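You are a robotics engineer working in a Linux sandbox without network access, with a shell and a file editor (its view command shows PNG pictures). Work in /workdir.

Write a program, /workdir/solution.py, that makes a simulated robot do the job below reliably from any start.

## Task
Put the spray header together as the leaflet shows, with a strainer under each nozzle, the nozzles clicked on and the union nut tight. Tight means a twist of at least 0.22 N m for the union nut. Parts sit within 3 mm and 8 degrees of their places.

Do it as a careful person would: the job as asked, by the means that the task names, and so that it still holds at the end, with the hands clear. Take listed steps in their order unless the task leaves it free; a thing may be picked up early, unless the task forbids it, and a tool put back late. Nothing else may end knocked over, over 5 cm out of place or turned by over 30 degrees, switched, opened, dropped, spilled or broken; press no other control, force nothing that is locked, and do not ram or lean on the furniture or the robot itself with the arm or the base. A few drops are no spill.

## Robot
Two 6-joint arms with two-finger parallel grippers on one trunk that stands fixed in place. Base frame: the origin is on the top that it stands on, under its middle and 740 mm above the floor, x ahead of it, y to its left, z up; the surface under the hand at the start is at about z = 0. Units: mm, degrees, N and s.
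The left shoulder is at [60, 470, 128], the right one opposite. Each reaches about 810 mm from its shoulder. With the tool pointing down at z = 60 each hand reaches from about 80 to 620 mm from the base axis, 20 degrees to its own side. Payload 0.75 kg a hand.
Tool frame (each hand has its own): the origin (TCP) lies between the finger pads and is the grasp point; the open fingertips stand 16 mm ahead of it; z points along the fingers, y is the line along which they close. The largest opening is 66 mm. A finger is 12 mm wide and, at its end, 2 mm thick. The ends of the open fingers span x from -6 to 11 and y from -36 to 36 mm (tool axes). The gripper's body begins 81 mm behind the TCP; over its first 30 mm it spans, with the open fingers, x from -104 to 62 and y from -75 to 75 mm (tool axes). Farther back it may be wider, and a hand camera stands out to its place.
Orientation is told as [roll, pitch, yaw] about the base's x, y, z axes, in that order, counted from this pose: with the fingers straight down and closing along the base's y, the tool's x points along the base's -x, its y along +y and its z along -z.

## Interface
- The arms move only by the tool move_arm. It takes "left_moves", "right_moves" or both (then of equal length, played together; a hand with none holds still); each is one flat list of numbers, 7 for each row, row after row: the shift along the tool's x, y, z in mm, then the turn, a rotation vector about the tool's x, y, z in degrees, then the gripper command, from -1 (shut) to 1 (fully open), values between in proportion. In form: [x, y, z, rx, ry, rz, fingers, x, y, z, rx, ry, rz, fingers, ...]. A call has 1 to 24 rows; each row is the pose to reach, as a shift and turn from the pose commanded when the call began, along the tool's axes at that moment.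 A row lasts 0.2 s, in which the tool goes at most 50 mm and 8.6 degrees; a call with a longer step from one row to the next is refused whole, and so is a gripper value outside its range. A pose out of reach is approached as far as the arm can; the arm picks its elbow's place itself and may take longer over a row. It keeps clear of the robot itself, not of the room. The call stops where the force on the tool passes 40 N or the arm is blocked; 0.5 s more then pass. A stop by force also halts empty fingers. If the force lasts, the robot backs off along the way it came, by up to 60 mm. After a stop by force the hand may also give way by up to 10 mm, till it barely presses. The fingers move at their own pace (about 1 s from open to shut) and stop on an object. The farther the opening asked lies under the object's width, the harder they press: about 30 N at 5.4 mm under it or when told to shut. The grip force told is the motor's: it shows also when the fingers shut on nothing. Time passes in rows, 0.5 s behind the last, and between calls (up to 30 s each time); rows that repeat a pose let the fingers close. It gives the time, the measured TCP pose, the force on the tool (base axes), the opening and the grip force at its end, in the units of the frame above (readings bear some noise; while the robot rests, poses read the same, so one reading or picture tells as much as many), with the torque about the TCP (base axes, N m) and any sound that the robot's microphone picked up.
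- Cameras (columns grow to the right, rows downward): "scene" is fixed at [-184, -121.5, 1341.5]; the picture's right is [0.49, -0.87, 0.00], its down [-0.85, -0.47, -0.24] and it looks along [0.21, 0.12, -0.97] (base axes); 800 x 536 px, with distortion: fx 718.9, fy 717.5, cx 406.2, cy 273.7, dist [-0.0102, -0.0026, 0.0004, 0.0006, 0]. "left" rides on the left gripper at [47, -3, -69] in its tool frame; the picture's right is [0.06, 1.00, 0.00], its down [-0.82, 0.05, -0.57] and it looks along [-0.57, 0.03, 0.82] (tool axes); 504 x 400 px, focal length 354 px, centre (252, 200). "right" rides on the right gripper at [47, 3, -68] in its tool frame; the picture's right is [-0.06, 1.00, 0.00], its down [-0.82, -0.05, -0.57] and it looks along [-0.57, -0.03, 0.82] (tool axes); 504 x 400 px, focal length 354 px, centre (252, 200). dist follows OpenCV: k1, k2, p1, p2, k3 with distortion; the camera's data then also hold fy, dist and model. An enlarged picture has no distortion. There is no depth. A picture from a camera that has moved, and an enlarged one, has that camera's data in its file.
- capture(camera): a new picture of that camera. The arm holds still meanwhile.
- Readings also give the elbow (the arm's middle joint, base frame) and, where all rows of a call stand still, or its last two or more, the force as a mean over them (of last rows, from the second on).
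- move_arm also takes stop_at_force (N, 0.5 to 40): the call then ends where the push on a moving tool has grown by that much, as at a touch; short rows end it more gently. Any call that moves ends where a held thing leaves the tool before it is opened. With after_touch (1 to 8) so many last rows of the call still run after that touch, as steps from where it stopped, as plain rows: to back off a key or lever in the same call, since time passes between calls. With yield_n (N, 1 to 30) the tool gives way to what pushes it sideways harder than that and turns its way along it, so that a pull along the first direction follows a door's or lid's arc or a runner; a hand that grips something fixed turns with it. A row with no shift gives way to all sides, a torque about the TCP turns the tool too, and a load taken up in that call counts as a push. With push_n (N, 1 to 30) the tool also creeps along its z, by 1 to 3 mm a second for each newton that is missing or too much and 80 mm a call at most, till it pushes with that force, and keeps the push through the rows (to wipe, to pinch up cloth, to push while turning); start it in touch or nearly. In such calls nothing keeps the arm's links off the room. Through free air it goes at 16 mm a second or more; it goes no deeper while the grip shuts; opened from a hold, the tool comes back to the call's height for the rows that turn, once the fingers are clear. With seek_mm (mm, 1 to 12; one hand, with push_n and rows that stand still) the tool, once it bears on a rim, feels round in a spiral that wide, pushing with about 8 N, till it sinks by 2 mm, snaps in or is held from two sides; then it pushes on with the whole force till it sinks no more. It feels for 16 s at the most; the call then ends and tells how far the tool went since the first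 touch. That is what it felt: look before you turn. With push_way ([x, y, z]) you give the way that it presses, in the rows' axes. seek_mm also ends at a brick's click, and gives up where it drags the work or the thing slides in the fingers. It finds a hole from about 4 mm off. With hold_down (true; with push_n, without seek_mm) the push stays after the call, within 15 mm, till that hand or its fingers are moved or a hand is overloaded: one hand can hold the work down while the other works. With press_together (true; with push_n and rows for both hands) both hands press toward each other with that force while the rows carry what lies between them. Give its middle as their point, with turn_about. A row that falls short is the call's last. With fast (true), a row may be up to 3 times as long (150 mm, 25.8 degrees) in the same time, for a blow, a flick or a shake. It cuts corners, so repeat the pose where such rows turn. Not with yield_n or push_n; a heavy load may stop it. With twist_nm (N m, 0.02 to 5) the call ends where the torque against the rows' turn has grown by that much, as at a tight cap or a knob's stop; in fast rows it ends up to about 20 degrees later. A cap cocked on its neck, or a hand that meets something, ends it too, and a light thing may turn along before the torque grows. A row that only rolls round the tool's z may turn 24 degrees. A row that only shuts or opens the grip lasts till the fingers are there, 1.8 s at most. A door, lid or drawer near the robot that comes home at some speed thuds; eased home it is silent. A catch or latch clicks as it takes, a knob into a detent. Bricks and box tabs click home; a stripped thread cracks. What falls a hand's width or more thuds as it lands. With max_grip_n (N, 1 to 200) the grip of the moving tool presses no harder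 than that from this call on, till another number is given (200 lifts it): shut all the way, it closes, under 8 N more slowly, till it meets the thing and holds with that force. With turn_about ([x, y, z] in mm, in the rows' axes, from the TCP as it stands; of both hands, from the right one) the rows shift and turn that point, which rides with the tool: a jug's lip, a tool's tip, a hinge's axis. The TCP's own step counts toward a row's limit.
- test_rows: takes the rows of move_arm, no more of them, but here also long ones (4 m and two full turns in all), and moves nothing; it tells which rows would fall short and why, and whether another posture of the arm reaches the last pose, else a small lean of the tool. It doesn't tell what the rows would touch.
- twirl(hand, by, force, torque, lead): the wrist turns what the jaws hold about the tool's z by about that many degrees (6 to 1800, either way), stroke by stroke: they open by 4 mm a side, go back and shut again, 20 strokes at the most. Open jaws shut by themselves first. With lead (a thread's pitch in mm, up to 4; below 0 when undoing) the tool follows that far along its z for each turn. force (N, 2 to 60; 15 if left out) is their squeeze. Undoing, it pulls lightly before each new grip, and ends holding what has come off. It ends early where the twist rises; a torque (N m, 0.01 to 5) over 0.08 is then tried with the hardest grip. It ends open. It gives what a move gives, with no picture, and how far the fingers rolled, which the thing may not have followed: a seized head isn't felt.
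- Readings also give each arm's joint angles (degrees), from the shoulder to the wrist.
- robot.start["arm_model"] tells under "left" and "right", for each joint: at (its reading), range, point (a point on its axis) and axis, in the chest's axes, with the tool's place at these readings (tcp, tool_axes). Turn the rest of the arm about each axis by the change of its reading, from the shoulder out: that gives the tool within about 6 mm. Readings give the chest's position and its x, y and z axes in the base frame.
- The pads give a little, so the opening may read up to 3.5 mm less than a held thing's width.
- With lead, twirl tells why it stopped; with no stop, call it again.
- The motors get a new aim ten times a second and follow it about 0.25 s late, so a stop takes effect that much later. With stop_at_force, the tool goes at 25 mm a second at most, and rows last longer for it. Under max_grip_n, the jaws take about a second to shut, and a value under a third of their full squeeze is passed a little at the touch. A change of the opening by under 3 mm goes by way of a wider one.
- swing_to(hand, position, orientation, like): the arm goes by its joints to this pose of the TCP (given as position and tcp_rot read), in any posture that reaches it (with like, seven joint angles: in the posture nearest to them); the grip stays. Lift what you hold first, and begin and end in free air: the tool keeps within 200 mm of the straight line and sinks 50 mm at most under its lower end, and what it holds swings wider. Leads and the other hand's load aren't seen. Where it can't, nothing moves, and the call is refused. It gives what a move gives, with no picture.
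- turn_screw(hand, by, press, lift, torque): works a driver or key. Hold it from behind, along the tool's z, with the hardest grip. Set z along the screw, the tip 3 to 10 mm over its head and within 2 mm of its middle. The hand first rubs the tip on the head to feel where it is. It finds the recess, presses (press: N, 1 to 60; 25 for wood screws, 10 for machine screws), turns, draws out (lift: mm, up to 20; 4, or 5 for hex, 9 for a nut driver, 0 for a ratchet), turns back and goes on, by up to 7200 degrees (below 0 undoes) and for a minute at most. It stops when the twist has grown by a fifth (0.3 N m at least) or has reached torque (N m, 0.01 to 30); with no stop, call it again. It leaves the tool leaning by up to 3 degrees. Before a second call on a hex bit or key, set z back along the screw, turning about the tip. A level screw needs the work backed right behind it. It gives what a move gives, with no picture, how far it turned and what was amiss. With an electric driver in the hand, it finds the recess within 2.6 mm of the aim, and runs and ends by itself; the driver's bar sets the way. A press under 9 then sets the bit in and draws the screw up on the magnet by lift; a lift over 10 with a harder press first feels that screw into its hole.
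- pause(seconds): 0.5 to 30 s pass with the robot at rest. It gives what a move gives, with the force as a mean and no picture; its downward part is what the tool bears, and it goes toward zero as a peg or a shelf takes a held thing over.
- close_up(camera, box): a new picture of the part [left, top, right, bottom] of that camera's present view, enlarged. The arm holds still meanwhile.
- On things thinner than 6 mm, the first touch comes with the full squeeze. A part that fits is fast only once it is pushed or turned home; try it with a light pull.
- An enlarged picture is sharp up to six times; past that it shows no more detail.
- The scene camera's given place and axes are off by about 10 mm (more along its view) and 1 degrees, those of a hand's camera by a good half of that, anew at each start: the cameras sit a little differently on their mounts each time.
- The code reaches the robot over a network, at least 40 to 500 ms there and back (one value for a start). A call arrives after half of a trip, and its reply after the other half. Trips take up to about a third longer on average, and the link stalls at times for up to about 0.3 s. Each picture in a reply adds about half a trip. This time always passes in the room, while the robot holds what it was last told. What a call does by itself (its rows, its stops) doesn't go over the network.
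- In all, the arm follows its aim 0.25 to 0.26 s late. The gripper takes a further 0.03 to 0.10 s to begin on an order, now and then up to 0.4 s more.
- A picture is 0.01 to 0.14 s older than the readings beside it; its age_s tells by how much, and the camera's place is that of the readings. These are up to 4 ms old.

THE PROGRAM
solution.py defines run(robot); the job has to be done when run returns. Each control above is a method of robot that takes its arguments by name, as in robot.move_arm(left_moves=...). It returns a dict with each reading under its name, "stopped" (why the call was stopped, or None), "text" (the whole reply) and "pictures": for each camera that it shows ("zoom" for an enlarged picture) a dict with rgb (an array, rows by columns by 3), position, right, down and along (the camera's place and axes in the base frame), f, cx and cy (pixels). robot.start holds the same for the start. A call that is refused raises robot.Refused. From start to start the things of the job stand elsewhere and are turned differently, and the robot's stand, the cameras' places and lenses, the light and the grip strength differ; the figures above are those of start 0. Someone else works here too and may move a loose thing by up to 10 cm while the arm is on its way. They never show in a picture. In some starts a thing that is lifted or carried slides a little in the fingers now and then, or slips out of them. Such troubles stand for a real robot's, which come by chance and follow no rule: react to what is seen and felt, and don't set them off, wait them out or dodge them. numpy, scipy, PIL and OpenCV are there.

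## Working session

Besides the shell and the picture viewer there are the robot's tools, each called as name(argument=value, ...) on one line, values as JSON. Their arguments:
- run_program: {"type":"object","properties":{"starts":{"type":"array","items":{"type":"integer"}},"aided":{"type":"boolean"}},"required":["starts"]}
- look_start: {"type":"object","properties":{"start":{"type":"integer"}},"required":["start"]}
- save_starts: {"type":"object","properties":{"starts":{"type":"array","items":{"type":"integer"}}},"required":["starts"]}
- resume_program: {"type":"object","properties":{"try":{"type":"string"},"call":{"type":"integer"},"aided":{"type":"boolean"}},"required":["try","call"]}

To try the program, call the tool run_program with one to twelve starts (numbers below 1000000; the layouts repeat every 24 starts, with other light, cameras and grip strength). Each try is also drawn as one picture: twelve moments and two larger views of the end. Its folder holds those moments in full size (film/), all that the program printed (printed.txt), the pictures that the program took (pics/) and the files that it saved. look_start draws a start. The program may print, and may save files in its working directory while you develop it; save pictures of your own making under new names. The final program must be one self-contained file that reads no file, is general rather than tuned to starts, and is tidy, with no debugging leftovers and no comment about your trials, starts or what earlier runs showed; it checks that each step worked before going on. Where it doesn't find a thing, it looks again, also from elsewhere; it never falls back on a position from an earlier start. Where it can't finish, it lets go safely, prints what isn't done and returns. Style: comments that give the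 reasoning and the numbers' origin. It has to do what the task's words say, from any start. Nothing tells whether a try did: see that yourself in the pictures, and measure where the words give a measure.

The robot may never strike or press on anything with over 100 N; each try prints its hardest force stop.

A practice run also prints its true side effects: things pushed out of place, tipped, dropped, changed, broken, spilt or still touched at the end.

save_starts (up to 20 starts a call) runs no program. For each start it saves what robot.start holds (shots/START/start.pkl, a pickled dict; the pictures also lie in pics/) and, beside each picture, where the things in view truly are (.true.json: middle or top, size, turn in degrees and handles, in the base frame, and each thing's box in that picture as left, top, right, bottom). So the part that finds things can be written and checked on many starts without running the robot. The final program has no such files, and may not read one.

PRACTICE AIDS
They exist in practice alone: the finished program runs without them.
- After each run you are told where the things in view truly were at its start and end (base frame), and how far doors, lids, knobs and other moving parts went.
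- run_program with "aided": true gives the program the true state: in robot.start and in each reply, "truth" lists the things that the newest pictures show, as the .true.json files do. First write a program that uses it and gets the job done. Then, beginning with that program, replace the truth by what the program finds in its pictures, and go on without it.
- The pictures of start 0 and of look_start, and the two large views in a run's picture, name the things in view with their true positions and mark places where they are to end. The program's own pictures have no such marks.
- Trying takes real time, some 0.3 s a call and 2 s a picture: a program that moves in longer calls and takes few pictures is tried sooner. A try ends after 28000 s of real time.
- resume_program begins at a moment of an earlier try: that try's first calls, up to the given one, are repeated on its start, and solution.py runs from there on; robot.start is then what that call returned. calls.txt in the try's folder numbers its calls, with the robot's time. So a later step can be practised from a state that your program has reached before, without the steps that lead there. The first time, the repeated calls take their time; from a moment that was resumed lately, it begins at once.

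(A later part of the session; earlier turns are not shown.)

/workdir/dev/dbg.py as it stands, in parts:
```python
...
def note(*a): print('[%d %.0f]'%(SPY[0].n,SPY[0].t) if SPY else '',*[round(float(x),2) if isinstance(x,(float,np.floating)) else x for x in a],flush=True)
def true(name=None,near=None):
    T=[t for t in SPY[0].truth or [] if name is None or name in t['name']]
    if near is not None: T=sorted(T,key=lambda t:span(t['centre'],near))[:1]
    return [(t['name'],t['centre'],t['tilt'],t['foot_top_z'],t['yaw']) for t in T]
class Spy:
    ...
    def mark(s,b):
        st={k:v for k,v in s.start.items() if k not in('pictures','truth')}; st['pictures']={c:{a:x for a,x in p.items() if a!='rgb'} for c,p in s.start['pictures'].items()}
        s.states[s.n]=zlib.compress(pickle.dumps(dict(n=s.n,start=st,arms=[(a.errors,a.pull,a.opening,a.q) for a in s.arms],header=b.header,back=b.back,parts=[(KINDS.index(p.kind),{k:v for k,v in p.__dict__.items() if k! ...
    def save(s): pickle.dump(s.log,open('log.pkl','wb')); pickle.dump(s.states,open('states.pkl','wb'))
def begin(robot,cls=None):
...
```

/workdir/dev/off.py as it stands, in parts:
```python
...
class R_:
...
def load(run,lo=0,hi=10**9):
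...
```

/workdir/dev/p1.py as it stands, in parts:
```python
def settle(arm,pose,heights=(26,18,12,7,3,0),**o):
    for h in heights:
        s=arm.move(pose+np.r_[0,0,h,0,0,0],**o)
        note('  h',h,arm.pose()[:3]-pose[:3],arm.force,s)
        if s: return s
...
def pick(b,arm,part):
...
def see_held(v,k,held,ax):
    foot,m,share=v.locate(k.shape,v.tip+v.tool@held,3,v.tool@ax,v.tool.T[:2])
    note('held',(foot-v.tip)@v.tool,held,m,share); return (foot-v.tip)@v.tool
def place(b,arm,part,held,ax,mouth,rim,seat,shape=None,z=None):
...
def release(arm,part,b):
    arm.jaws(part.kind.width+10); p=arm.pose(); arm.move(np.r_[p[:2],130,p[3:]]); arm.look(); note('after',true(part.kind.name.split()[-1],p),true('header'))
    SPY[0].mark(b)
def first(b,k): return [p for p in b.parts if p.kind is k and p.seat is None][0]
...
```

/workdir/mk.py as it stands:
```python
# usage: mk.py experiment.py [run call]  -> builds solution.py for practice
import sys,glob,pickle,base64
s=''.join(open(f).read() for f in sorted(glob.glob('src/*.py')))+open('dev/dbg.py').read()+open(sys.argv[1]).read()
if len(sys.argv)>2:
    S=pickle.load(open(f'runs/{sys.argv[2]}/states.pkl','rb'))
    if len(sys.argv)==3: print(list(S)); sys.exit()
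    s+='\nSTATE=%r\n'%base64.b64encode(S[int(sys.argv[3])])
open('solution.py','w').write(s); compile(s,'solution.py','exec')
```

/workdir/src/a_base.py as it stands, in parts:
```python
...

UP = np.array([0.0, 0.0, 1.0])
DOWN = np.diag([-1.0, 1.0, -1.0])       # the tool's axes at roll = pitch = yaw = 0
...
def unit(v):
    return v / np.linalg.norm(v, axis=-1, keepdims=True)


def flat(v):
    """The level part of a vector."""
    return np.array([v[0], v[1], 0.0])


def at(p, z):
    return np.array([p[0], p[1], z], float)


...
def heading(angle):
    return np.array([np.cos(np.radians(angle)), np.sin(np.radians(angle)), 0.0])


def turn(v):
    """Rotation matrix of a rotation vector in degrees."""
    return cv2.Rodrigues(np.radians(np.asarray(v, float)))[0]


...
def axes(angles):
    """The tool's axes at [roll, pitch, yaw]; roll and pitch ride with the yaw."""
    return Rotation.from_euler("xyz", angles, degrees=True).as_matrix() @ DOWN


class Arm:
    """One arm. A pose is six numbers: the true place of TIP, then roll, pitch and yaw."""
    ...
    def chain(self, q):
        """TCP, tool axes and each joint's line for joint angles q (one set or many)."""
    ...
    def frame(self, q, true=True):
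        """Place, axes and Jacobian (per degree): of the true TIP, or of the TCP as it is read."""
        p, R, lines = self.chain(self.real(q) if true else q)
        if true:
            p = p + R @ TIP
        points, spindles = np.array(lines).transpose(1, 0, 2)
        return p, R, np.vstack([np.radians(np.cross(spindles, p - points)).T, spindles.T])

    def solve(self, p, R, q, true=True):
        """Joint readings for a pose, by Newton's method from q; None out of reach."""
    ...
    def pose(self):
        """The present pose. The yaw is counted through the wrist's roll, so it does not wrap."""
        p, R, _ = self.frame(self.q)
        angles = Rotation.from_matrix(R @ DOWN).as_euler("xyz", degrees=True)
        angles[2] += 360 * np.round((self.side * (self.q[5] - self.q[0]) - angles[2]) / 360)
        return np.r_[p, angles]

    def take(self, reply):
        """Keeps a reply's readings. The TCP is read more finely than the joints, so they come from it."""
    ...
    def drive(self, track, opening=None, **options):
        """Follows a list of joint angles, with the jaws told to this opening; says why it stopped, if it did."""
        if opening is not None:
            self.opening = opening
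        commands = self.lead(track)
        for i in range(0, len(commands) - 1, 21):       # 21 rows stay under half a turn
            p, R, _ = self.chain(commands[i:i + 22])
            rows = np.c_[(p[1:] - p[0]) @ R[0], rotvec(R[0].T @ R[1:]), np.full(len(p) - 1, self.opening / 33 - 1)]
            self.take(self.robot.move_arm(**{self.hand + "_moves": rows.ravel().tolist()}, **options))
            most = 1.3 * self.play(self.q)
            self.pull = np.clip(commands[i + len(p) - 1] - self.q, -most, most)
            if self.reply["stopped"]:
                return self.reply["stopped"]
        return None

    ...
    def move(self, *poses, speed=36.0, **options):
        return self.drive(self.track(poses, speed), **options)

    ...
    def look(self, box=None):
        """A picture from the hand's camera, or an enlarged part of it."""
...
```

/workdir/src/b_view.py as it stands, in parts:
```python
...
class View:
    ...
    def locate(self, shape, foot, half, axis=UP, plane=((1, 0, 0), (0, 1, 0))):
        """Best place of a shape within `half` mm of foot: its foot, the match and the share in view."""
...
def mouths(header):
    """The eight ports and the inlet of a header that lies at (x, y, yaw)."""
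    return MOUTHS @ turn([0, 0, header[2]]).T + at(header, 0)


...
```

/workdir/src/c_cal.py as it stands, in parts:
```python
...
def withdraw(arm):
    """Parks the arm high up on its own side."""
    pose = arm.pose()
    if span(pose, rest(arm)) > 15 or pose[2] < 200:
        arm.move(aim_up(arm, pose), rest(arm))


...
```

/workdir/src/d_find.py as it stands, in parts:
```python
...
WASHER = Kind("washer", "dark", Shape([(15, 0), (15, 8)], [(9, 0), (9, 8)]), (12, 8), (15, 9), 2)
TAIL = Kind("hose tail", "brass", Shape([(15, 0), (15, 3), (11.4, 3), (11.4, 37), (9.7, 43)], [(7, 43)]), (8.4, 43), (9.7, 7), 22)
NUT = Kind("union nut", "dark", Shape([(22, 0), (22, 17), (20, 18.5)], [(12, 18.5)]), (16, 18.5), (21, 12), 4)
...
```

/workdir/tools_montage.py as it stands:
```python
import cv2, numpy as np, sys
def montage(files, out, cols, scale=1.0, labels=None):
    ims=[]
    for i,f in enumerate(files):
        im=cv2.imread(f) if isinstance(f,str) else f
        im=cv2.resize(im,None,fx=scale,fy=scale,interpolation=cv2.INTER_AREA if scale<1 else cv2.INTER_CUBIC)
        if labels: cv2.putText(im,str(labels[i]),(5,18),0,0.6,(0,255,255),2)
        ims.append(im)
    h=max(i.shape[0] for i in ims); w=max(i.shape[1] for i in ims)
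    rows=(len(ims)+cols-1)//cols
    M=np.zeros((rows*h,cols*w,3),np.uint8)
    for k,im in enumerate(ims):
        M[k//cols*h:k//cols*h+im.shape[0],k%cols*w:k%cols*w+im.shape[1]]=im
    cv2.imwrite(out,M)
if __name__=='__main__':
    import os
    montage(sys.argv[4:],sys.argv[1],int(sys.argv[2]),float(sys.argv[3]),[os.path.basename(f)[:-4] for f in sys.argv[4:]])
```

run_program(starts=[0], aided=true)

```text
start 0: the program ran to its end; ended at 221 s after 116 calls; force stops 0; side effects: none; picture: runs/016_start0/film.png
truly, at the start (base frame, mm): spray header middle [203.0, 62.0, 20.0], turned -108.0 degrees; jet strainer middle [61.0, 302.0, 16.0], turned 111.0 degrees; jet strainer middle [103.0, 318.0, 16.0], turned 111.0 degrees; jet strainer middle [144.0, 333.0, 16.0], turned 111.0 degrees; jet strainer middle [185.0, 349.0, 16.0], turned 111.0 degrees; jet strainer middle [77.0, 261.0, 16.0], turned 111.0 degrees; jet strainer middle [118.0, 277.0, 16.0], turned 111.0 degrees; jet strainer middle [159.0, 292.0, 16.0], turned 111.0 degrees; jet strainer middle [200.0, 308.0, 16.0], turned 111.0 degrees; flow restrictor middle [337.0, 173.0, 14.0], turned 127.0 degrees; sealing washer middle [336.0, 129.0, 4.0], turned 87.0 degrees; hose tail middle [352.0, 63.0, 22.0], turned 94.0 degrees; red nozzle middle [148.0, -133.0, 17.0], turned 99.0 degrees; blue nozzle middle [88.0, -191.0, 17.0], turned 85.0 degrees; blue nozzle middle [33.0, -217.0, 17.0], turned 105.0 degrees; red nozzle middle [223.0, -139.0, 17.0], turned 76.0 degrees
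truly, at the end (base frame, mm): spray header middle [203.0, 62.0, 20.0], turned -108.0 degrees; jet strainer middle [61.0, 302.0, 16.0], turned 111.0 degrees; jet strainer middle [103.0, 318.0, 16.0], turned 111.0 degrees; jet strainer middle [144.0, 333.0, 16.0], turned 111.0 degrees; jet strainer middle [185.0, 349.0, 16.0], turned 111.0 degrees; jet strainer middle [77.0, 261.0, 16.0], turned 111.0 degrees; jet strainer middle [118.0, 277.0, 16.0], turned 111.0 degrees; jet strainer middle [159.0, 292.0, 16.0], turned 111.0 degrees; jet strainer middle [200.0, 308.0, 16.0], turned 111.0 degrees; flow restrictor middle [203.0, 61.0, 38.0], turned 35.0 degrees; sealing washer middle [202.0, 61.0, 44.0], turned 177.0 degrees; hose tail middle [352.0, 63.0, 22.0], turned 94.0 degrees; red nozzle middle [148.0, -133.0, 17.0], turned 99.0 degrees; blue nozzle middle [88.0, -191.0, 17.0], turned 85.0 degrees; blue nozzle middle [33.0, -217.0, 17.0], turned 105.0 degrees; red nozzle middle [223.0, -139.0, 17.0], turned 76.0 degrees
183] target [ 0.   -0.11  0.  ] 0.9 1.0
[79 185]   h 22 [ 0.43  0.73 21.2 ] [ 1.3 -2.8  2.5] None
[80 186]   h 15 [-0.85  0.29 11.65] [-0.4 -2.1  4.2] None
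[81 186]   h 10 [-1.    0.42  8.85] [ 0.5 -1.4  2.6] None
[82 187]   h 6 [-0.86  0.39  2.56] [-0.8 -1.5  2.7] None
[83 188]   h 2 [-0.68  0.36 -1.35] [-1.2  1.3  2. ] None
[83 188] [('flow restrictor', [203.0, 62.0, 53.0], 1, [39.0, 67.0], 37.0)]
[84 189]   h -2.0 [-0.4   0.09 -3.14] [ 2.4 -7.3  1.1] None
[85 190]   h -6.0 [-0.35  0.13 -6.34] [ 0.  -0.9  3.6] None
[86 190]   h -10.0 [ -0.31   0.03 -13.03] [ 0.2 -2.8  3.4] None
[87 191]   h -14.0 [ -0.33   0.18 -15.74] [-2.2  5.9  4.4] None
[88 192]   h -18.0 [ -0.32   0.15 -15.73] [-0.1  0.3 16.4] None
[88 192] foot z 24.27 [('flow restrictor', [203.0, 62.0, 38.0], 1, [24.0, 52.0], 37.0)]
[92 195] after [('flow restrictor', [203.0, 62.0, 38.0], 0, [24.0, 52.0], 36.0)] [('spray header', [203.0, 62.0, 20.0], 0, [0.0, 40.0], -108.0)]
[92 195] yaw (np.float64(7.6171221324337175), np.int64(-90))
[94 199] pick washer [337.84 127.33   0.  ] 0.93 [-1.07  1.17  0.  ]
[95 200]   h 24 [ 0.01 -2.39 21.49] [ 0.7 -1.9  3. ] None
[96 201]   h 12 [ 0.78 -0.62  9.29] [ 0.7 -1.2  2.7] None
[97 202]   h 5 [0.94 0.23 3.59] [ 1.8 -1.3  3.4] None
[98 203]   h 0 [ 0.84  1.22 -1.21] [-1.   0.2 13.9] None
[99 204] grip 28.6 [ 1.16  1.12 -1.21] [ 0.32 -0.1   0.    0.01 -0.   -0.2 ] [-3.2  2.4  9.6]
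[100 205] lifted 28.6
[100 205] yaw (np.float64(4.0), np.int64(0))
[102 209] held [-1.55 -0.    0.79] [-1.13  0.    0.79] 0.84 0.78
[102 209] target [ -1.3    0.17 -14.  ] 0.78 1.0
[103 211]   h 22 [ 0.9  -0.29 19.61] [  3.9 -10.4  -0.4] None
[104 211]   h 15 [ 0.44 -0.62 16.04] [ 1.4 -2.8  2.6] None
[105 212]   h 10 [0.11 0.08 8.64] [ 0.  -0.8  3.9] None
[106 213]   h 6 [-0.26  0.07  4.44] [ 0.7 -1.6  3.5] None
[107 214]   h 2 [-0.24 -0.03  0.85] [-0.1 -1.2  4.4] None
[107 214] [('sealing washer', [202.0, 62.0, 59.0], 1, [55.0, 63.0], 177.0)]
[108 214]   h -2.0 [-0.02 -0.44 -3.25] [ 1.3 -1.4  3.4] None
[109 215]   h -6.0 [ 0.2  -0.65 -6.21] [ 0.4 -0.4  3.8] None
[110 216]   h -10.0 [  0.6   -0.66 -11.51] [ 0.6 -1.1  3.7] None
[111 217]   h -14.0 [  0.34  -1.2  -13.41] [ 1.2 -0.3  3.6] None
[112 218]   h -18.0 [  0.39  -0.79 -14.2 ] [ 1.8  0.4 12.3] None
[112 218] foot z 39.8 [('sealing washer', [202.0, 61.0, 44.0], 0, [40.0, 48.0], 177.0)]
[116 220] after [('sealing washer', [202.0, 61.0, 44.0], 0, [40.0, 48.0], 177.0)] [('spray header', [203.0, 62.0, 20.0], 0, [0.0, 40.0], -108.0)]
```

```bash
cd /workdir; python3 mk.py dev/p1.py 016_start0; head -c 1500 runs/016_start0/printed.txt; sed '/^def run/,$d' dev/p1.py > dev/p2.py; cat >> dev/p2.py <<'EOF'
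def run(robot):
    r,b=begin(robot); L,R=b.arms
    try:
        p=first(b,TAIL); h,ax=pick(b,L,p); place(b,L,p,h,ax,8,52,44,WASHER.shape,40); p.seat=8; p.foot=at(b.header,48); release(L,p,b)
        p=first(b,NUT); h,ax=pick(b,L,p)
        k=NUT; arm=L; m=mouths(b.header)[8]; yaw=0
        Rm=axes([0,0,yaw]); hover=np.r_[at(m,91+35)-Rm@h-Rm[:,0]*26,0,0,yaw]
        arm.move(np.r_[hover[:2],130,hover[3:]],hover)
        v=arm.look(); h=see_held(v,k,h,ax)
        q,mt,sh=v.locate(TAIL.shape,at(m,48),4); note('target',q-m,mt,sh)
        g=np.r_[at(q,0)-Rm@h,0,0,yaw]
        settle(arm,g,(110,100,94,88,82,76,70,64,58,54,50,46,42,38,34),stop_at_force=12)
        note('foot z',(arm.pose()[:3]+Rm@h)[2],true('nut'),true('tail')); arm.look(); r.mark(b)
    except Exception: traceback.print_exc()
    finally: r.save()
EOF
python3 mk.py dev/p2.py 016_start0 116
```

```text
[68, 92, 116]
[50 101] gauge [ 204.68   60.1  -108.44] [0.18 0.43 0.91] [8, 5, 5, 2, 4, 6, 3, 7, 3, 3, 2, 6, 7, 3, 4, 3, 3, 3, 9, 3, 5, 4]
[68 138] union nut [(343, -37, 0.77)]
[68 138] blue nozzle [(33, -216, 0.86), (88, -191, 0.86), (313, -176, 0.77), (311, -233, 0.75)]
[68 138] red nozzle [(224, -141, 0.87), (31, -127, 0.84), (275, -122, 0.83), (149, -133, 0.81)]
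[68 138] hose tail [(355, 59, 0.76)]
[68 138] flow restrictor [(339, 171, 0.9)]
[68 138] washer [(338, 126, 0.92)]
[68 138] strainer [(64, 301, 0.94), (79, 260, 0.9), (104, 316, 0.83), (120, 275, 0.8), (186, 347, 0.79), (202, 306, 0.78), (145, 331, 0.77), (160, 291, 0.76)]
[68 138] yaw (np.float64(9.0), np.int64(90))
[70 173] pick flow restrictor [339.96 171.49   0.  ] 0.88 [0.42 0.23 0.  ]
[71 174]   h 24 [-0.5   0.21 20.51] [ 1.3 -0.8  2.9] None
[72 175]   h 12 [-0.29 -0.3  10.24] [ 1.1 -0.6  3.5] None
[73 176]   h 5 [-0.16 -0.26  3.05] [ 0.8 -1.2  2.6] None
[74 177]   h 0 [ 0.77  0.85 -1.3 ] [ 0.  -0.8  3.9] None
[75 178] grip 14.7 [ 0.57  1.05 -1.7 ] [-0.2  0.2 -0.4 -0.  -0.   0. ] [ 1.3 -1.6  4.6]
[76 180] lifted 14.7
[76 180] yaw (np.float64(0.0), np.int64(0))
[78 183] held [ 1.24 -0.07 16.29] [ 1.19  0.   16.29] 0.82 0.61
[78 183] target [ 0.   -0.11  0.  ] 0.9 1.0
[79 185]   h 22 [ 0.43  0.73 21.2 ] [ 1.3 -2.8  2.5] None
[80 186]   h 15 [-0.85  0.29 11.65] [-0.4 -2.1  4.2] None
[81 186]   h 10 [-1.    0.42  8.85] [ 0.5 -1.4  2.6] None
[82 187]   h 6 [-0.86  0.39  2.56] [-0.8 -1.5  2.7] None
[83 188]   h 2 [-0.68  0.36 -
```

resume_program(try="016_start0", call=116, aided=true)

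```text
start 0: the program ran to its end; ended at 245 s after 22 calls; force stops 0; side effects: none; picture: runs/017_start0/film.png
truly, at the start (base frame, mm): spray header middle [203.0, 62.0, 20.0], turned -108.0 degrees; jet strainer middle [61.0, 302.0, 16.0], turned 111.0 degrees; jet strainer middle [103.0, 318.0, 16.0], turned 111.0 degrees; jet strainer middle [144.0, 333.0, 16.0], turned 111.0 degrees; jet strainer middle [185.0, 349.0, 16.0], turned 111.0 degrees; jet strainer middle [77.0, 261.0, 16.0], turned 111.0 degrees; jet strainer middle [118.0, 277.0, 16.0], turned 111.0 degrees; jet strainer middle [159.0, 292.0, 16.0], turned 111.0 degrees; jet strainer middle [200.0, 308.0, 16.0], turned 111.0 degrees; flow restrictor middle [337.0, 173.0, 14.0], turned 127.0 degrees; sealing washer middle [336.0, 129.0, 4.0], turned 87.0 degrees; hose tail middle [352.0, 63.0, 22.0], turned 94.0 degrees; red nozzle middle [148.0, -133.0, 17.0], turned 99.0 degrees; blue nozzle middle [88.0, -191.0, 17.0], turned 85.0 degrees; blue nozzle middle [33.0, -217.0, 17.0], turned 105.0 degrees; red nozzle middle [223.0, -139.0, 17.0], turned 76.0 degrees
truly, at the end (base frame, mm): spray header middle [203.0, 62.0, 20.0], turned -108.0 degrees; jet strainer middle [61.0, 302.0, 16.0], turned 111.0 degrees; jet strainer middle [103.0, 318.0, 16.0], turned 111.0 degrees; jet strainer middle [144.0, 333.0, 16.0], turned 111.0 degrees; jet strainer middle [185.0, 349.0, 16.0], turned 111.0 degrees; jet strainer middle [77.0, 261.0, 16.0], turned 111.0 degrees; jet strainer middle [118.0, 277.0, 16.0], turned 111.0 degrees; jet strainer middle [159.0, 292.0, 16.0], turned 111.0 degrees; jet strainer middle [200.0, 308.0, 16.0], turned 111.0 degrees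; flow restrictor middle [203.0, 62.0, 38.0], turned 35.0 degrees; sealing washer middle [202.0, 62.0, 44.0], turned 178.0 degrees; hose tail middle [202.0, 62.0, 70.0], turned 5.0 degrees; red nozzle middle [148.0, -133.0, 17.0], turned 99.0 degrees; blue nozzle middle [88.0, -191.0, 17.0], turned 85.0 degrees; blue nozzle middle [33.0, -217.0, 17.0], turned 105.0 degrees; red nozzle middle [223.0, -139.0, 17.0], turned 76.0 degrees
[117 0] yaw (np.float64(3.482000000000016), np.int64(90))
[119 225] pick hose tail [354.37  60.81   0.  ] 0.86 [-1.42  1.11  0.  ]
[120 227]   h 24 [-1.97  1.75 14.79] [ 1.8 -1.8  2.7] None
[121 228]   h 12 [-1.36  0.7   8.14] [ 3.4 -3.8  1.7] None
[122 228]   h 5 [-0.32 -0.58 -0.34] [ 0.  -0.9  2.3] None
[123 229]   h 0 [-2.06  1.37 -5.78] [ 6.3 -8.4 -0.8] None
[124 230] grip 21.6 [-1.92  1.12 -6.16] [ 0.14 -0.25 -0.38 -0.1   0.2   0.  ] [ 6.1 -8.3  0.9]
[125 232] lifted 21.6
[125 232] yaw (np.float64(10.0), np.int64(0))
[127 236] held [ 0.41  0.04 15.83] [ 1.2   0.   15.83] 0.9 0.68
[127 236] target [-0.9   0.12  0.  ] 0.87 0.79
[128 237]   h 22 [ 0.54 -0.83 20.6 ] [ 3.4 -7.2 -1.4] None
[129 238]   h 15 [ 0.83 -0.52 15.79] [ 1.3 -1.   2.6] None
[130 239]   h 10 [-0.04 -0.71  7.59] [ 1.4 -0.3  2.4] None
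[131 240]   h 6 [-0.42  0.33  4.98] [-0.9  3.2 -0.7] None
[132 240]   h 2 [-0.48 -0.81  0.01] [ 0.4 -2.3  1.7] None
[132 240] [('hose tail', [202.0, 61.0, 74.0], 1, [52.0, 96.0], 4.0)]
[133 241]   h -2.0 [ 0.09 -0.58 -2.7 ] [ 1.2 -2.6  2.6] None
[134 242]   h -6.0 [-0.09 -0.33 -4.49] [-0.3 -1.2  8.9] None
[134 242] foot z 47.51 [('hose tail', [202.0, 62.0, 70.0], 0, [48.0, 91.0], 4.0)]
[138 244] after [('hose tail', [202.0, 62.0, 70.0], 0, [48.0, 91.0], 5.0)] [('spray header', [203.0, 62.0, 20.0], 0, [0.0, 40.0], -108.0)]
[138 244] yaw (np.float64(1.1038692107978365), np.int64(-180))
Traceback (most recent call last):
  File "solution.py", line 832, in run
    p=first(b,NUT); h,ax=pick(b,L,p)
                         ~~~~^^^^^^^
  File "solution.py", line 799, in pick
    arm.move(aim_up(arm,arm.pose()),np.r_[hover[:2],130,hover[3:]],hover,opening=op)
    ~~~~~~~~^^^^^^^^^^^^^^^^^^^^^^^^^^^^^^^^^^^^^^^^^^^^^^^^^^^^^^^^^^^^^^^^^^^^^^^^
  File "solution.py", line 199, in move
    return self.drive(self.track(poses, speed), **options)
                      ~~~~~~~~~~^^^^^^^^^^^^^^
  File "solution.py", line 193, in track
    raise Trouble(f"the {self.hand} hand cannot reach {np.round(step)}")
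<run_path>.Trouble: the left hand cannot reach [ 333.  -30.  130.   -0.   -0. -166.]
```

```bash
cd /workdir; cat > dev/j1.py <<'EOF'
exec(open('/workdir/dev/off.py').read())
def trace(run,hand,lo,hi,start=None):
    L=pickle.load(open(f'runs/{run}/log.pkl','rb')); r=R_(); r.start=L[0][2]; a=Arm(r,hand)
    C=None; out=[]
    for nm,k,o in L[1:]:
        if hand+'_position' not in o: continue
        q0=a.q.copy(); a.take(o)
        if C is None: C=q0.copy()
        if nm=='move_arm' and hand+'_moves' in k:
            p,R,_=a.chain(C); row=np.array(k[hand+'_moves'][-7:]); C1=a.solve(p+R@row[:3],R@turn(row[3:6]),C,true=False)
            J=a.frame(a.q,False)[2]; tau=np.degrees(J[:3].T@a.force)/1000+J[3:].T@np.array(o[hand+'_moment'])
            if lo<=o['n']<=hi: print(o['n'],len(k[hand+'_moves'])//7,'dC',(C1-C)[:4],'dq',(a.q-q0)[:4],'C-q',(C1-a.q)[:4],'tau',tau[:4])
            C=C1
trace('016_start0','left',69,116)
print()
trace('017_start0','left',118,136)
EOF
python3 dev/j1.py
```

```text
69 18 dC [-9.98 -1.45 31.39 -8.76] dq [-10.12  -1.56  30.8   -8.51] C-q [-0.24  0.03  0.6   0.31] tau [ 0.29 -1.36 -0.76  0.08]
71 4 dC [-0.06  3.22  3.83 -0.1 ] dq [-0.22  3.1   4.07  0.08] C-q [-0.08  0.15  0.35  0.13] tau [-0.19 -1.14 -1.12 -0.06]
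72 1 dC [ 0.27  1.09  0.93 -0.2 ] dq [ 0.04  0.94  0.79 -0.02] C-q [ 0.15  0.31  0.49 -0.06] tau [-0.14 -1.34 -1.13 -0.09]
73 1 dC [ 0.    0.67  0.5  -0.19] dq [-0.01  0.79  0.36 -0.01] C-q [ 0.17  0.19  0.63 -0.23] tau [ 0.11 -0.98 -0.96  0.04]
74 1 dC [ 0.01  0.49  0.36 -0.18] dq [-0.01  0.53  0.13 -0.42] C-q [0.19 0.16 0.86 0.01] tau [ 0.23 -1.46 -1.01  0.11]
75 1 dC [0. 0. 0. 0.] dq [ 0.  -0.   0.1 -0. ] C-q [0.19 0.16 0.76 0.01] tau [ 0.1  -1.9  -1.73 -0.05]
76 6 dC [  0.03  -9.23 -12.22   0.02] dq [  0.14  -7.69 -11.61  -0.03] C-q [ 0.07 -1.38  0.15  0.07] tau [0.25 1.41 1.13 0.12]
77 16 dC [22.22  8.39 -3.94  0.08] dq [22.23  7.37 -4.88 -0.27] C-q [ 0.06 -0.36  1.1   0.42] tau [-0.01 -1.11 -1.2   0.05]
79 3 dC [1.24 0.03 3.67 0.5 ] dq [ 1.05 -0.04  4.05  0.24] C-q [ 0.24 -0.3   0.71  0.67] tau [-0.05 -0.95 -1.38 -0.14]
80 1 dC [-0.21  1.11  0.72  0.26] dq [-0.    0.87  0.6   0.39] C-q [ 0.03 -0.06  0.83  0.54] tau [ 0.48 -1.75 -1.57  0.11]
81 1 dC [-0.03 -0.19  0.49 -0.2 ] dq [ 0.02  0.01  0.55 -0.02] C-q [-0.02 -0.26  0.77  0.36] tau [-0.01 -1.03 -1.01  0.06]
82 1 dC [-0.02  0.82  0.38 -0.06] dq [-0.02  0.46  0.58 -0.  ] C-q [-0.02  0.1   0.57  0.31] tau [ 0.52 -1.08 -0.95  0.31]
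83 1 dC [-0.01  0.29  0.09 -0.06] dq [-0.01  0.51  0.01 -0.02] C-q [-0.02 -0.12  0.65  0.28] tau [ 0.23 -0.57  0.18  0.17]
84 1 dC [-0.   -0.77  0.64 -0.03] dq [ 0.02 -0.04  0.43 -0.09] C-q [-0.04 -0.85  0.86  0.34] tau [ 0.08 -0.75 -2.57  0.12]
85 1 dC [-0.01  0.96  0.35  0.14] dq [ 0.    0.09  0.52 -0.03] C-q [-0.06  0.02  0.69  0.5 ] tau [ 0.12 -1.44 -1.07  0.12]
86 1 dC [-0.02  0.73  0.34  0.06] dq [ 0.02  0.6   0.45 -0.05] C-q [-0.09  0.15  0.58  0.61] tau [ 0.35 -1.47 -1.61  0.08]
87 1 dC [-0.04  0.32  0.01  0.07] dq [-0.01  0.34  0.03  0.02] C-q [-0.12  0.13  0.56  0.67] tau [ 0.   -1.64  0.71 -0.01]
88 1 dC [-0.02  0.33  0.64  0.06] dq [-0.02 -0.06  0.09  0.04] C-q [-0.13  0.52  1.11  0.69] tau [ 0.01 -6.95 -4.15  0.02]
90 1 dC [0. 0. 0. 0.] dq [-0.12 -0.15  0.27  0.  ] C-q [-0.01  0.67  0.84  0.68] tau [-0.08 -6.52 -2.98  0.05]
91 5 dC [ -0.13  -7.19 -10.33  -0.04] dq [-0.1  -5.33 -9.11  0.17] C-q [-0.03 -1.19 -0.38  0.47] tau [-0.12  2.    0.99 -0.11]
93 18 dC [-18.64   7.24   5.     0.24] dq [-18.46   5.66   4.6    0.29] C-q [-0.21  0.39  0.02  0.42] tau [-0.02 -1.21 -1.19  0.02]
95 3 dC [ 0.04  2.6   3.5  -0.44] dq [-0.09  2.96  2.74  0.08] C-q [-0.07  0.03  0.79 -0.1 ] tau [ 0.26 -1.3  -1.23  0.15]
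96 1 dC [ 0.26  1.07  0.98 -0.54] dq [ 0.01  1.18  0.66 -0.54] C-q [ 0.18 -0.08  1.11 -0.1 ] tau [ 0.05 -1.15 -0.99  0.1 ]
97 1 dC [0.   0.1  0.76 0.  ] dq [ 0.    0.18  0.94 -0.21] C-q [ 0.18 -0.16  0.93  0.11] tau [-0.24 -1.56 -1.45 -0.04]
98 1 dC [0.   1.04 0.29 0.2 ] dq [-0.    0.5   0.21 -0.15] C-q [0.18 0.38 1.01 0.46] tau [ 0.15 -6.03 -3.23  0.  ]
99 1 dC [0. 0. 0. 0.] dq [-0.02  0.04 -0.07 -0.01] C-q [0.2  0.34 1.07 0.47] tau [ 0.38 -3.9  -1.16  0.15]
100 6 dC [ -0.1   -9.92 -13.61  -0.02] dq [  0.03  -8.05 -12.33   0.17] C-q [ 0.08 -1.53 -0.2   0.27] tau [0.54 1.77 0.78 0.23]
101 16 dC [17.04  1.65  5.69  0.  ] dq [16.98  0.34  4.54 -0.09] C-q [ 0.14 -0.22  0.95  0.36] tau [-0.02 -1.66 -1.2  -0.02]
103 3 dC [ 2.3  -1.28  4.49  0.27] dq [ 2.25 -0.05  4.83  0.08] C-q [ 0.19 -1.45  0.62  0.56] tau [-0.03 -0.07 -3.07 -0.09]
104 1 dC [-0.06  1.27  0.7   0.22] dq [0.   0.01 0.71 0.15] C-q [ 0.13 -0.18  0.61  0.63] tau [-0.11 -1.08 -1.5  -0.15]
105 1 dC [-0.07  0.91  0.48  0.07] dq [-0.01  0.67  0.48  0.03] C-q [0.07 0.06 0.61 0.66] tau [ 0.09 -1.54 -1.12  0.08]
106 1 dC [-0.05  0.29  0.38  0.03] dq [ 0.05  0.28  0.43 -0.01] C-q [-0.03  0.07  0.56  0.7 ] tau [-0.03 -1.45 -1.35 -0.04]
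107 1 dC [-0.05  0.3   0.37  0.04] dq [ 0.    0.28  0.3  -0.01] C-q [-0.09  0.08  0.62  0.75] tau [ 0.23 -1.8  -1.38  0.05]
108 1 dC [-0.02  0.3   0.36  0.05] dq [-0.01  0.39  0.24 -0.01] C-q [-0.1  -0.    0.74  0.8 ] tau [-0.34 -1.37 -1.28 -0.12]
109 1 dC [-0.01  0.31  0.35  0.05] dq [-0.11  0.11  0.44  0.21] C-q [0.   0.2  0.64 0.64] tau [-0.11 -1.48 -1.   -0.13]
110 1 dC [ 0.27  0.32  0.33 -0.2 ] dq [-0.04  0.65  0.08 -0.03] C-q [ 0.3  -0.13  0.89  0.47] tau [-0.13 -1.5  -1.21  0.02]
111 1 dC [ 0.06  0.17  0.33 -0.07] dq [ 0.08  0.14  0.17 -0.06] C-q [ 0.28 -0.11  1.05  0.46] tau [-0.47 -1.39 -0.97 -0.1 ]
112 1 dC [ 0.01  0.49  0.48 -0.01] dq [-0.03 -0.2   0.49  0.01] C-q [0.31 0.59 1.03 0.43] tau [-0.82 -5.06 -3.1  -0.27]
114 1 dC [0. 0. 0. 0.] dq [ 0.24  0.54  0.46 -0.09] C-q [0.08 0.05 0.57 0.52] tau [-0.05 -0.59 -0.28  0.  ]
115 5 dC [ -0.13  -7.04 -10.81  -0.05] dq [-0.03 -5.71 -9.94 -0.02] C-q [-0.02 -1.28 -0.3   0.49] tau [0.18 2.08 1.09 0.05]

118 17 dC [-12.61  24.57 -19.8   -1.24] dq [ 17.67  42.73 -25.9   -1.07] C-q [-30.28 -18.17   6.1   -0.17] tau [ 0.45 -1.71 -1.32  0.08]
120 4 dC [ 0.1  -0.87 11.75 -0.28] dq [0.05 1.83 7.87 0.04] C-q [-30.23 -20.86   9.98  -0.49] tau [-0.18 -1.33 -1.29 -0.08]
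121 1 dC [-0.15 -0.34  1.04  0.38] dq [ 0.13  0.05  1.24 -0.28] C-q [-30.51 -21.26   9.77   0.17] tau [-0.26 -1.09 -1.81 -0.1 ]
122 1 dC [ 0.02  0.98  1.13 -0.03] dq [-0.02  1.02 -0.09  0.02] C-q [-30.48 -21.3   10.99   0.13] tau [ 0.3  -1.02 -0.66  0.09]
123 1 dC [-0.35 -0.81 -0.    0.52] dq [0.02 0.09 0.94 0.03] C-q [-30.85 -22.2   10.05   0.62] tau [-0.05 -0.43 -2.82 -0.14]
124 1 dC [0. 0. 0. 0.] dq [-0.01 -0.08  0.21  0.04] C-q [-30.83 -22.13   9.84   0.57] tau [ 0.01 -1.28 -3.26 -0.14]
125 6 dC [ -0.24   1.4  -24.    -0.01] dq [ -0.14  -4.63 -12.66   0.13] C-q [-30.93 -16.09  -1.51   0.43] tau [-0.28  3.05  1.47 -0.18]
126 16 dC [ 11.31 -21.9   32.43  -0.07] dq [ 13.7  -12.18  20.89  -0.17] C-q [-33.32 -25.8   10.04   0.54] tau [-0.23 -0.84 -0.78 -0.1 ]
128 3 dC [ 1.85 -3.52  6.52  0.57] dq [ 2.32 -0.03  4.94  0.1 ] C-q [-33.78 -29.29  11.62   1.01] tau [-0.29  0.61 -1.72 -0.24]
129 1 dC [ 0.24  0.32  1.98 -0.37] dq [-0.01  0.    0.96 -0.09] C-q [-33.54 -28.97  12.65   0.73] tau [-0.39 -0.97 -0.95 -0.12]
130 1 dC [ 0.12  0.2   1.27 -0.14] dq [ 0.14  0.55  0.81 -0.05] C-q [-33.55 -29.33  13.1    0.64] tau [-0.55 -0.87 -0.7  -0.18]
131 1 dC [-0.22  0.36 -0.1  -0.01] dq [-0.04  0.36 -0.02  0.1 ] C-q [-33.73 -29.33  13.03   0.52] tau [-0.08  0.28  1.04 -0.04]
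132 1 dC [-0.09 -0.09  1.37  0.08] dq [0.03 0.39 0.41 0.06] C-q [-33.86 -29.81  13.98   0.55] tau [ 0.2  -0.64 -0.98 -0.02]
133 1 dC [-0.1  -0.02  0.51 -0.03] dq [-0.03  0.01  0.54 -0.12] C-q [-33.93 -29.84  13.96   0.63] tau [-0.12 -1.06 -1.4  -0.02]
134 1 dC [0.04 0.17 0.87 0.03] dq [-0.01  0.01  0.35  0.04] C-q [-33.88 -29.68  14.47   0.63] tau [ 0.32 -3.55 -2.43  0.05]
136 1 dC [0. 0. 0. 0.] dq [-0.01  0.11  0.29 -0.  ] C-q [-33.86 -29.79  14.18   0.63] tau [ 0.19 -1.34 -1.23  0.15]
```

```bash
cd /workdir; python3 - <<'EOF'
s=open('dev/j1.py').read()
s=s.replace("if C is None: C=q0.copy()","if C is None: C=q0.copy() if '016' in run else np.array(a.solve(*a.chain(Q0)[:2],Q0,true=False))")
s=s.replace("trace('016_start0','left',69,116)","import zlib; Q0=pickle.loads(zlib.decompress(pickle.load(open('runs/016_start0/states.pkl','rb'))[116]))['arms'][0]; print(Q0[1]); Q0=Q0[3]+Q0[1]; L=pickle.load(open('runs/017_start0/log.pkl','rb')); print([k for k in L[2][2]], L[2][0]); print(L[1][2]['text'])")
open('dev/j2.py','w').write(s)
EOF
python3 dev/j2.py
```

```text
[-0.04 -0.86 -0.58 -0.02  0.22  0.03]
['stopped', 'text', 'taken', 'truth', 'pictures', 'cal', 'n'] capture
time: 224.8
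left_position: [356.2, 64.8, 107.9]
left_tcp_rot: [0.0, -1.9, 87.9]
left_wrist_force: [0.3, -1.8, 3.6]
left_moment: [0.14, 0.03, -0.04]
left_gripper_width: 38.5
left_finger_force: 0.0
left_joint angles: [54.3, 32.2, 0.0, 66.0, -1.1, 83.3, 142.2]
left_elbow: [182.8, 297.8, 349.9]
right_position: [247.6, -321.4, 232.7]
right_tcp_rot: [4.3, 1.0, -0.1]
right_wrist_force: [0.0, -0.5, 0.4]
right_moment: [0.01, -0.03, 0.0]
right_gripper_width: 66.2
right_finger_force: 0.1
right_joint angles: [34.9, -23.8, 0.0, 112.8, 4.1, 89.5, 35.0]
right_elbow: [6.6, -507.8, 428.3]
left joints allow a turn about the tool's z of: [310.0, -30.0]
chest position: [-0.1, 0.0, 128.1]
chest axes: [[1.0, 0.0, 0.0], [0.0, 1.0, 0.0], [0.0, 0.0, 1.0]]

118 17 dC [-16.56  16.74 -16.99  -0.12] dq [ 17.67  42.73 -25.9   -1.07] C-q [-0.07 -0.24  1.5  -0.3 ] tau [ 0.45 -1.71 -1.32  0.08]
120 4 dC [ 0.23  2.09  7.23 -0.09] dq [0.05 1.83 7.87 0.04] C-q [ 0.11  0.02  0.85 -0.43] tau [-0.18 -1.33 -1.29 -0.08]
121 1 dC [-0.01 -0.27  1.06 -0.13] dq [ 0.13  0.05  1.24 -0.28] C-q [-0.02 -0.3   0.67 -0.28] tau [-0.26 -1.09 -1.81 -0.1 ]
122 1 dC [-0.19  1.51 -0.05  0.2 ] dq [-0.02  1.02 -0.09  0.02] C-q [-0.2   0.19  0.71 -0.1 ] tau [ 0.3  -1.02 -0.66  0.09]
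123 1 dC [-0.07 -1.24  1.    0.08] dq [0.02 0.09 0.94 0.03] C-q [-0.29 -1.14  0.77 -0.05] tau [-0.05 -0.43 -2.82 -0.14]
124 1 dC [0. 0. 0. 0.] dq [-0.01 -0.08  0.21  0.04] C-q [-0.27 -1.07  0.56 -0.09] tau [ 0.01 -1.28 -3.26 -0.14]
125 6 dC [  0.04  -5.13 -13.61   0.02] dq [ -0.14  -4.63 -12.66   0.13] C-q [-0.1  -1.56 -0.4  -0.2 ] tau [-0.28  3.05  1.47 -0.18]
126 16 dC [ 13.98 -10.42  22.13  -0.08] dq [ 13.7  -12.18  20.89  -0.17] C-q [ 0.19  0.2   0.84 -0.1 ] tau [-0.23 -0.84 -0.78 -0.1 ]
128 3 dC [ 2.31 -1.11  4.78  0.04] dq [ 2.32 -0.03  4.94  0.1 ] C-q [ 0.19 -0.88  0.69 -0.17] tau [-0.29  0.61 -1.72 -0.24]
129 1 dC [-0.01  1.09  0.77 -0.04] dq [-0.01  0.    0.96 -0.09] C-q [ 0.19  0.21  0.5  -0.12] tau [-0.39 -0.97 -0.95 -0.12]
130 1 dC [-0.    0.67  0.53  0.05] dq [ 0.14  0.55  0.81 -0.05] C-q [ 0.05  0.33  0.21 -0.02] tau [-0.55 -0.87 -0.7  -0.18]
131 1 dC [-0.26  0.26 -0.13  0.1 ] dq [-0.04  0.36 -0.02  0.1 ] C-q [-0.17  0.22  0.1  -0.02] tau [-0.08  0.28  1.04 -0.04]
132 1 dC [-0.01  0.27  0.95 -0.  ] dq [0.03 0.39 0.41 0.06] C-q [-0.21  0.1   0.64 -0.08] tau [ 0.2  -0.64 -0.98 -0.02]
133 1 dC [-0.04  0.09  0.39 -0.16] dq [-0.03  0.01  0.54 -0.12] C-q [-0.23  0.18  0.49 -0.12] tau [-0.12 -1.06 -1.4  -0.02]
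134 1 dC [-0.02  0.47  0.38  0.16] dq [-0.01  0.01  0.35  0.04] C-q [-0.24  0.64  0.52 -0.01] tau [ 0.32 -3.55 -2.43  0.05]
136 1 dC [0. 0. 0. 0.] dq [-0.01  0.11  0.29 -0.  ] C-q [-0.22  0.53  0.23 -0.  ] tau [ 0.19 -1.34 -1.23  0.15]
```

```bash
cd /workdir; python3 - <<'EOF'
s=open('src/a_base.py').read()
s=s.replace('''            self.take(self.robot.move_arm(**{self.hand + "_moves": rows.ravel().tolist()}, **options))
            most = 1.3 * self.play(self.q)
            self.pull = np.clip(commands[i + len(p) - 1] - self.q, -most, most)
''','''            before = self.q
            self.take(self.robot.move_arm(**{self.hand + "_moves": rows.ravel().tolist()}, **options))
            play, pull = self.play(self.q), commands[i + len(p) - 1] - self.q
            # A joint that has followed its pull stands at the edge of its play, whatever the sum says.
            followed = (self.q - before) * np.sign(pull) > 0.1
            self.pull = np.clip(pull + BETA[0] * followed * (np.sign(pull) * play - pull), -1.3 * play, 1.3 * play)
''')
s=s.replace("UP = np.array","BETA = [0.5]\nUP = np.array",1)
open('src/a_base.py','w').write(s)
EOF
cat > dev/c1.py <<'EOF'
def sink(arm,pose,least,share,E):
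    for _ in range(12):
        h=arm.pose()[2]-pose[2]
        if h<1.2: break
        g=h-max(least,share*h); g=0 if g<2 else g
        arm.move(pose+np.r_[0,0,g,0,0,0]); e=arm.pose()[:3]-pose[:3]-[0,0,g]
        d=unit(flat(pose[:3]-arm.shoulder)); E.append([g,e@d,e@np.cross(UP,d),e[2]])
def run(robot):
    r=Spy(robot); arms=r.arms=[Arm(r,h) for h in('left','right')]; withdraw(arms[1]); a=arms[0]
    rng=np.random.default_rng(int(abs(a.q[0])*100)); R={}
    for i in range(7):
        p=np.array([rng.uniform(170,330),rng.uniform(-10,300),65]); yaw=rng.uniform(-120,60)
        for var in((0,3.5,.45),(.5,3.5,.45),(1,3.5,.45),(.5,2.5,.35)):
            BETA[0]=var[0]; sh=heading(rng.uniform(0,360))*15
            a.move(np.r_[p+sh*3+[0,0,90],0,0,yaw+15],np.r_[p+sh+[0,0,50],0,0,yaw]); E=[]
            sink(a,np.r_[p,0,0,yaw],var[1],var[2],E); R.setdefault(var,[]).append(E)
    for var,Es in R.items():
        last=np.array([E[-1] for E in Es]); low=np.array([e for E in Es for e in E if e[0]<8])
        print(var,'n',np.mean([len(E) for E in Es]).round(1),'rms',np.sqrt((low[:,1:]**2).mean(0)),'mean',low[:,1:].mean(0),'last',np.sqrt((last[:,1:]**2).mean(0)),'max',abs(low[:,1:]).max(0))
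    r.save()
EOF
python3 mk.py dev/c1.py
```

```text
(no output)
```

run_program(starts=[0,5,8], aided=true)

```text
start 0: the program ran to its end; ended at 204 s after 183 calls; force stops 0; side effects: none; picture: runs/018_start0/film.png
truly, at the start (base frame, mm): spray header middle [203.0, 62.0, 20.0], turned -108.0 degrees; jet strainer middle [61.0, 302.0, 16.0], turned 111.0 degrees; jet strainer middle [103.0, 318.0, 16.0], turned 111.0 degrees; jet strainer middle [144.0, 333.0, 16.0], turned 111.0 degrees; jet strainer middle [185.0, 349.0, 16.0], turned 111.0 degrees; jet strainer middle [77.0, 261.0, 16.0], turned 111.0 degrees; jet strainer middle [118.0, 277.0, 16.0], turned 111.0 degrees; jet strainer middle [159.0, 292.0, 16.0], turned 111.0 degrees; jet strainer middle [200.0, 308.0, 16.0], turned 111.0 degrees; flow restrictor middle [337.0, 173.0, 14.0], turned 127.0 degrees; sealing washer middle [336.0, 129.0, 4.0], turned 87.0 degrees; hose tail middle [352.0, 63.0, 22.0], turned 94.0 degrees; red nozzle middle [148.0, -133.0, 17.0], turned 99.0 degrees; blue nozzle middle [88.0, -191.0, 17.0], turned 85.0 degrees; blue nozzle middle [33.0, -217.0, 17.0], turned 105.0 degrees; red nozzle middle [223.0, -139.0, 17.0], turned 76.0 degrees
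truly, at the end (base frame, mm): spray header middle [203.0, 62.0, 20.0], turned -108.0 degrees; jet strainer middle [61.0, 302.0, 16.0], turned 111.0 degrees; jet strainer middle [103.0, 318.0, 16.0], turned 111.0 degrees; jet strainer middle [144.0, 333.0, 16.0], turned 111.0 degrees; jet strainer middle [185.0, 349.0, 16.0], turned 111.0 degrees; jet strainer middle [77.0, 261.0, 16.0], turned 111.0 degrees; jet strainer middle [118.0, 277.0, 16.0], turned 111.0 degrees; jet strainer middle [159.0, 292.0, 16.0], turned 111.0 degrees; jet strainer middle [200.0, 308.0, 16.0], turned 111.0 degrees; flow restrictor middle [337.0, 173.0, 14.0], turned 127.0 degrees; sealing washer middle [336.0, 129.0, 4.0], turned 87.0 degrees; hose tail middle [289.0, 35.0, 22.0], turned 94.0 degrees; red nozzle middle [148.0, -133.0, 17.0], turned 99.0 degrees; blue nozzle middle [88.0, -191.0, 17.0], turned 85.0 degrees; blue nozzle middle [33.0, -217.0, 17.0], turned 105.0 degrees; red nozzle middle [223.0, -139.0, 17.0], turned 76.0 degrees
(0, 3.5, 0.45) n 4.9 rms [0.98 0.67 1.12] mean [ 0.32 -0.01 -0.79] last [1.01 0.89 1.12] max [1.86 2.11 2.37]
(0.5, 3.5, 0.45) n 4.9 rms [0.86 0.6  0.77] mean [ 0.35 -0.18 -0.37] last [0.74 0.7  0.88] max [2.13 1.35 2.09]
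(1, 3.5, 0.45) n 5.1 rms [1.08 0.52 0.89] mean [ 0.36 -0.02 -0.09] last [1.17 0.61 1.  ] max [2.97 1.19 1.69]
(0.5, 2.5, 0.35) n 7.1 rms [0.89 0.47 0.73] mean [0.39 0.08 0.12] last [0.93 0.47 0.6 ] max [2.36 0.93 1.49]

start 5: the program ran to its end; ended at 222 s after 180 calls; force stops 0; side effects: none; picture: runs/018_start5/film.png
truly, at the start (base frame, mm): spray header middle [237.0, 103.0, 20.0], turned -92.0 degrees; jet strainer middle [141.0, 382.0, 16.0], turned 82.0 degrees; jet strainer middle [185.0, 376.0, 16.0], turned 82.0 degrees; jet strainer middle [228.0, 370.0, 16.0], turned 82.0 degrees; jet strainer middle [272.0, 363.0, 16.0], turned 82.0 degrees; jet strainer middle [135.0, 339.0, 16.0], turned 82.0 degrees; jet strainer middle [178.0, 332.0, 16.0], turned 82.0 degrees; jet strainer middle [222.0, 326.0, 16.0], turned 82.0 degrees; jet strainer middle [266.0, 320.0, 16.0], turned 82.0 degrees; flow restrictor middle [357.0, 196.0, 14.0], turned 98.0 degrees; sealing washer middle [343.0, 145.0, 4.0], turned 63.0 degrees; hose tail middle [336.0, 30.0, 22.0], turned 95.0 degrees; red nozzle middle [82.0, -139.0, 17.0], turned 98.0 degrees; blue nozzle middle [140.0, -66.0, 17.0], turned 72.0 degrees; blue nozzle middle [156.0, -243.0, 17.0], turned 85.0 degrees; red nozzle middle [210.0, -147.0, 17.0], turned 121.0 degrees
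truly, at the end (base frame, mm): spray header middle [237.0, 103.0, 20.0], turned -92.0 degrees; jet strainer middle [141.0, 382.0, 16.0], turned 82.0 degrees; jet strainer middle [185.0, 376.0, 16.0], turned 82.0 degrees; jet strainer middle [135.0, 339.0, 16.0], turned 82.0 degrees; jet strainer middle [178.0, 332.0, 16.0], turned 82.0 degrees; flow restrictor middle [357.0, 196.0, 14.0], turned 98.0 degrees; sealing washer middle [343.0, 145.0, 4.0], turned 63.0 degrees; hose tail middle [336.0, 30.0, 22.0], turned 95.0 degrees; red nozzle middle [82.0, -139.0, 17.0], turned 98.0 degrees; blue nozzle middle [140.0, -66.0, 17.0], turned 72.0 degrees; blue nozzle middle [156.0, -243.0, 17.0], turned 85.0 degrees; red nozzle middle [210.0, -147.0, 17.0], turned 121.0 degrees; red nozzle middle [146.0, -184.0, 17.0], turned 98.0 degrees; blue nozzle middle [339.0, -198.0, 17.0], turned 112.0 degrees; blue nozzle middle [256.0, -227.0, 17.0], turned 96.0 degrees; red nozzle middle [269.0, -91.0, 17.0], turned 115.0 degrees
(0, 3.5, 0.45) n 4.6 rms [0.46 0.45 1.23] mean [-0.16 -0.02 -0.59] last [0.5  0.51 1.61] max [0.92 1.09 4.14]
(0.5, 3.5, 0.45) n 4.9 rms [0.86 0.36 0.54] mean [ 0.5  -0.06 -0.35] last [0.75 0.38 0.45] max [2.08 0.75 1.3 ]
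(1, 3.5, 0.45) n 5.1 rms [0.93 0.26 0.52] mean [ 0.09 -0.02 -0.06] last [1.27 0.28 0.44] max [2.99 0.49 1.29]
(0.5, 2.5, 0.35) n 6.9 rms [0.48 0.39 0.47] mean [ 0.21 -0.   -0.06] last [0.62 0.48 0.47] max [1.44 0.81 1.21]

start 8: the program ran to its end; ended at 219 s after 179 calls; force stops 0; side effects: none; picture: runs/018_start8/film.png
truly, at the start (base frame, mm): spray header middle [203.0, 102.0, 20.0], turned -109.0 degrees; jet strainer middle [234.0, 359.0, 16.0], turned 103.0 degrees; jet strainer middle [277.0, 368.0, 16.0], turned 103.0 degrees; jet strainer middle [320.0, 378.0, 16.0], turned 103.0 degrees; jet strainer middle [363.0, 387.0, 16.0], turned 103.0 degrees; jet strainer middle [244.0, 316.0, 16.0], turned 103.0 degrees; jet strainer middle [287.0, 325.0, 16.0], turned 103.0 degrees; jet strainer middle [330.0, 335.0, 16.0], turned 103.0 degrees; jet strainer middle [373.0, 345.0, 16.0], turned 103.0 degrees; flow restrictor middle [329.0, 179.0, 14.0], turned 98.0 degrees; sealing washer middle [346.0, 111.0, 4.0], turned 89.0 degrees; hose tail middle [343.0, 59.0, 22.0], turned 78.0 degrees; blue nozzle middle [322.0, -158.0, 17.0], turned 107.0 degrees; blue nozzle middle [121.0, -265.0, 17.0], turned 108.0 degrees; red nozzle middle [132.0, -187.0, 17.0], turned 63.0 degrees; blue nozzle middle [205.0, -214.0, 17.0], turned 63.0 degrees
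truly, at the end (base frame, mm): spray header middle [203.0, 102.0, 20.0], turned -109.0 degrees; jet strainer middle [234.0, 359.0, 16.0], turned 103.0 degrees; jet strainer middle [277.0, 368.0, 16.0], turned 103.0 degrees; jet strainer middle [320.0, 378.0, 16.0], turned 103.0 degrees; jet strainer middle [363.0, 387.0, 16.0], turned 103.0 degrees; jet strainer middle [244.0, 316.0, 16.0], turned 103.0 degrees; jet strainer middle [330.0, 335.0, 16.0], turned 103.0 degrees; jet strainer middle [373.0, 345.0, 16.0], turned 103.0 degrees; flow restrictor middle [329.0, 179.0, 14.0], turned 98.0 degrees; hose tail middle [343.0, 59.0, 22.0], turned 78.0 degrees; blue nozzle middle [322.0, -158.0, 17.0], turned 107.0 degrees; blue nozzle middle [121.0, -265.0, 17.0], turned 108.0 degrees; red nozzle middle [132.0, -187.0, 17.0], turned 63.0 degrees; blue nozzle middle [205.0, -214.0, 17.0], turned 63.0 degrees; blue nozzle middle [310.0, -216.0, 17.0], turned 101.0 degrees; red nozzle middle [271.0, -122.0, 17.0], turned 107.0 degrees
(0, 3.5, 0.45) n 4.7 rms [0.96 0.49 1.15] mean [ 0.55 -0.13 -0.45] last [0.92 0.42 1.45] max [1.95 1.13 2.84]
(0.5, 3.5, 0.45) n 4.7 rms [1.43 0.41 1.04] mean [ 0.2   0.03 -0.67] last [1.25 0.41 1.25] max [2.95 0.78 2.29]
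(1, 3.5, 0.45) n 5.1 rms [1.09 0.54 0.95] mean [ 0.6   0.02 -0.23] last [1.38 0.47 1.09] max [2.32 1.28 2.4 ]
(0.5, 2.5, 0.35) n 6.9 rms [0.96 0.42 0.59] mean [ 0.53 -0.12 -0.23] last [0.96 0.59 0.75] max [2.01 1.17 1.6 ]
```

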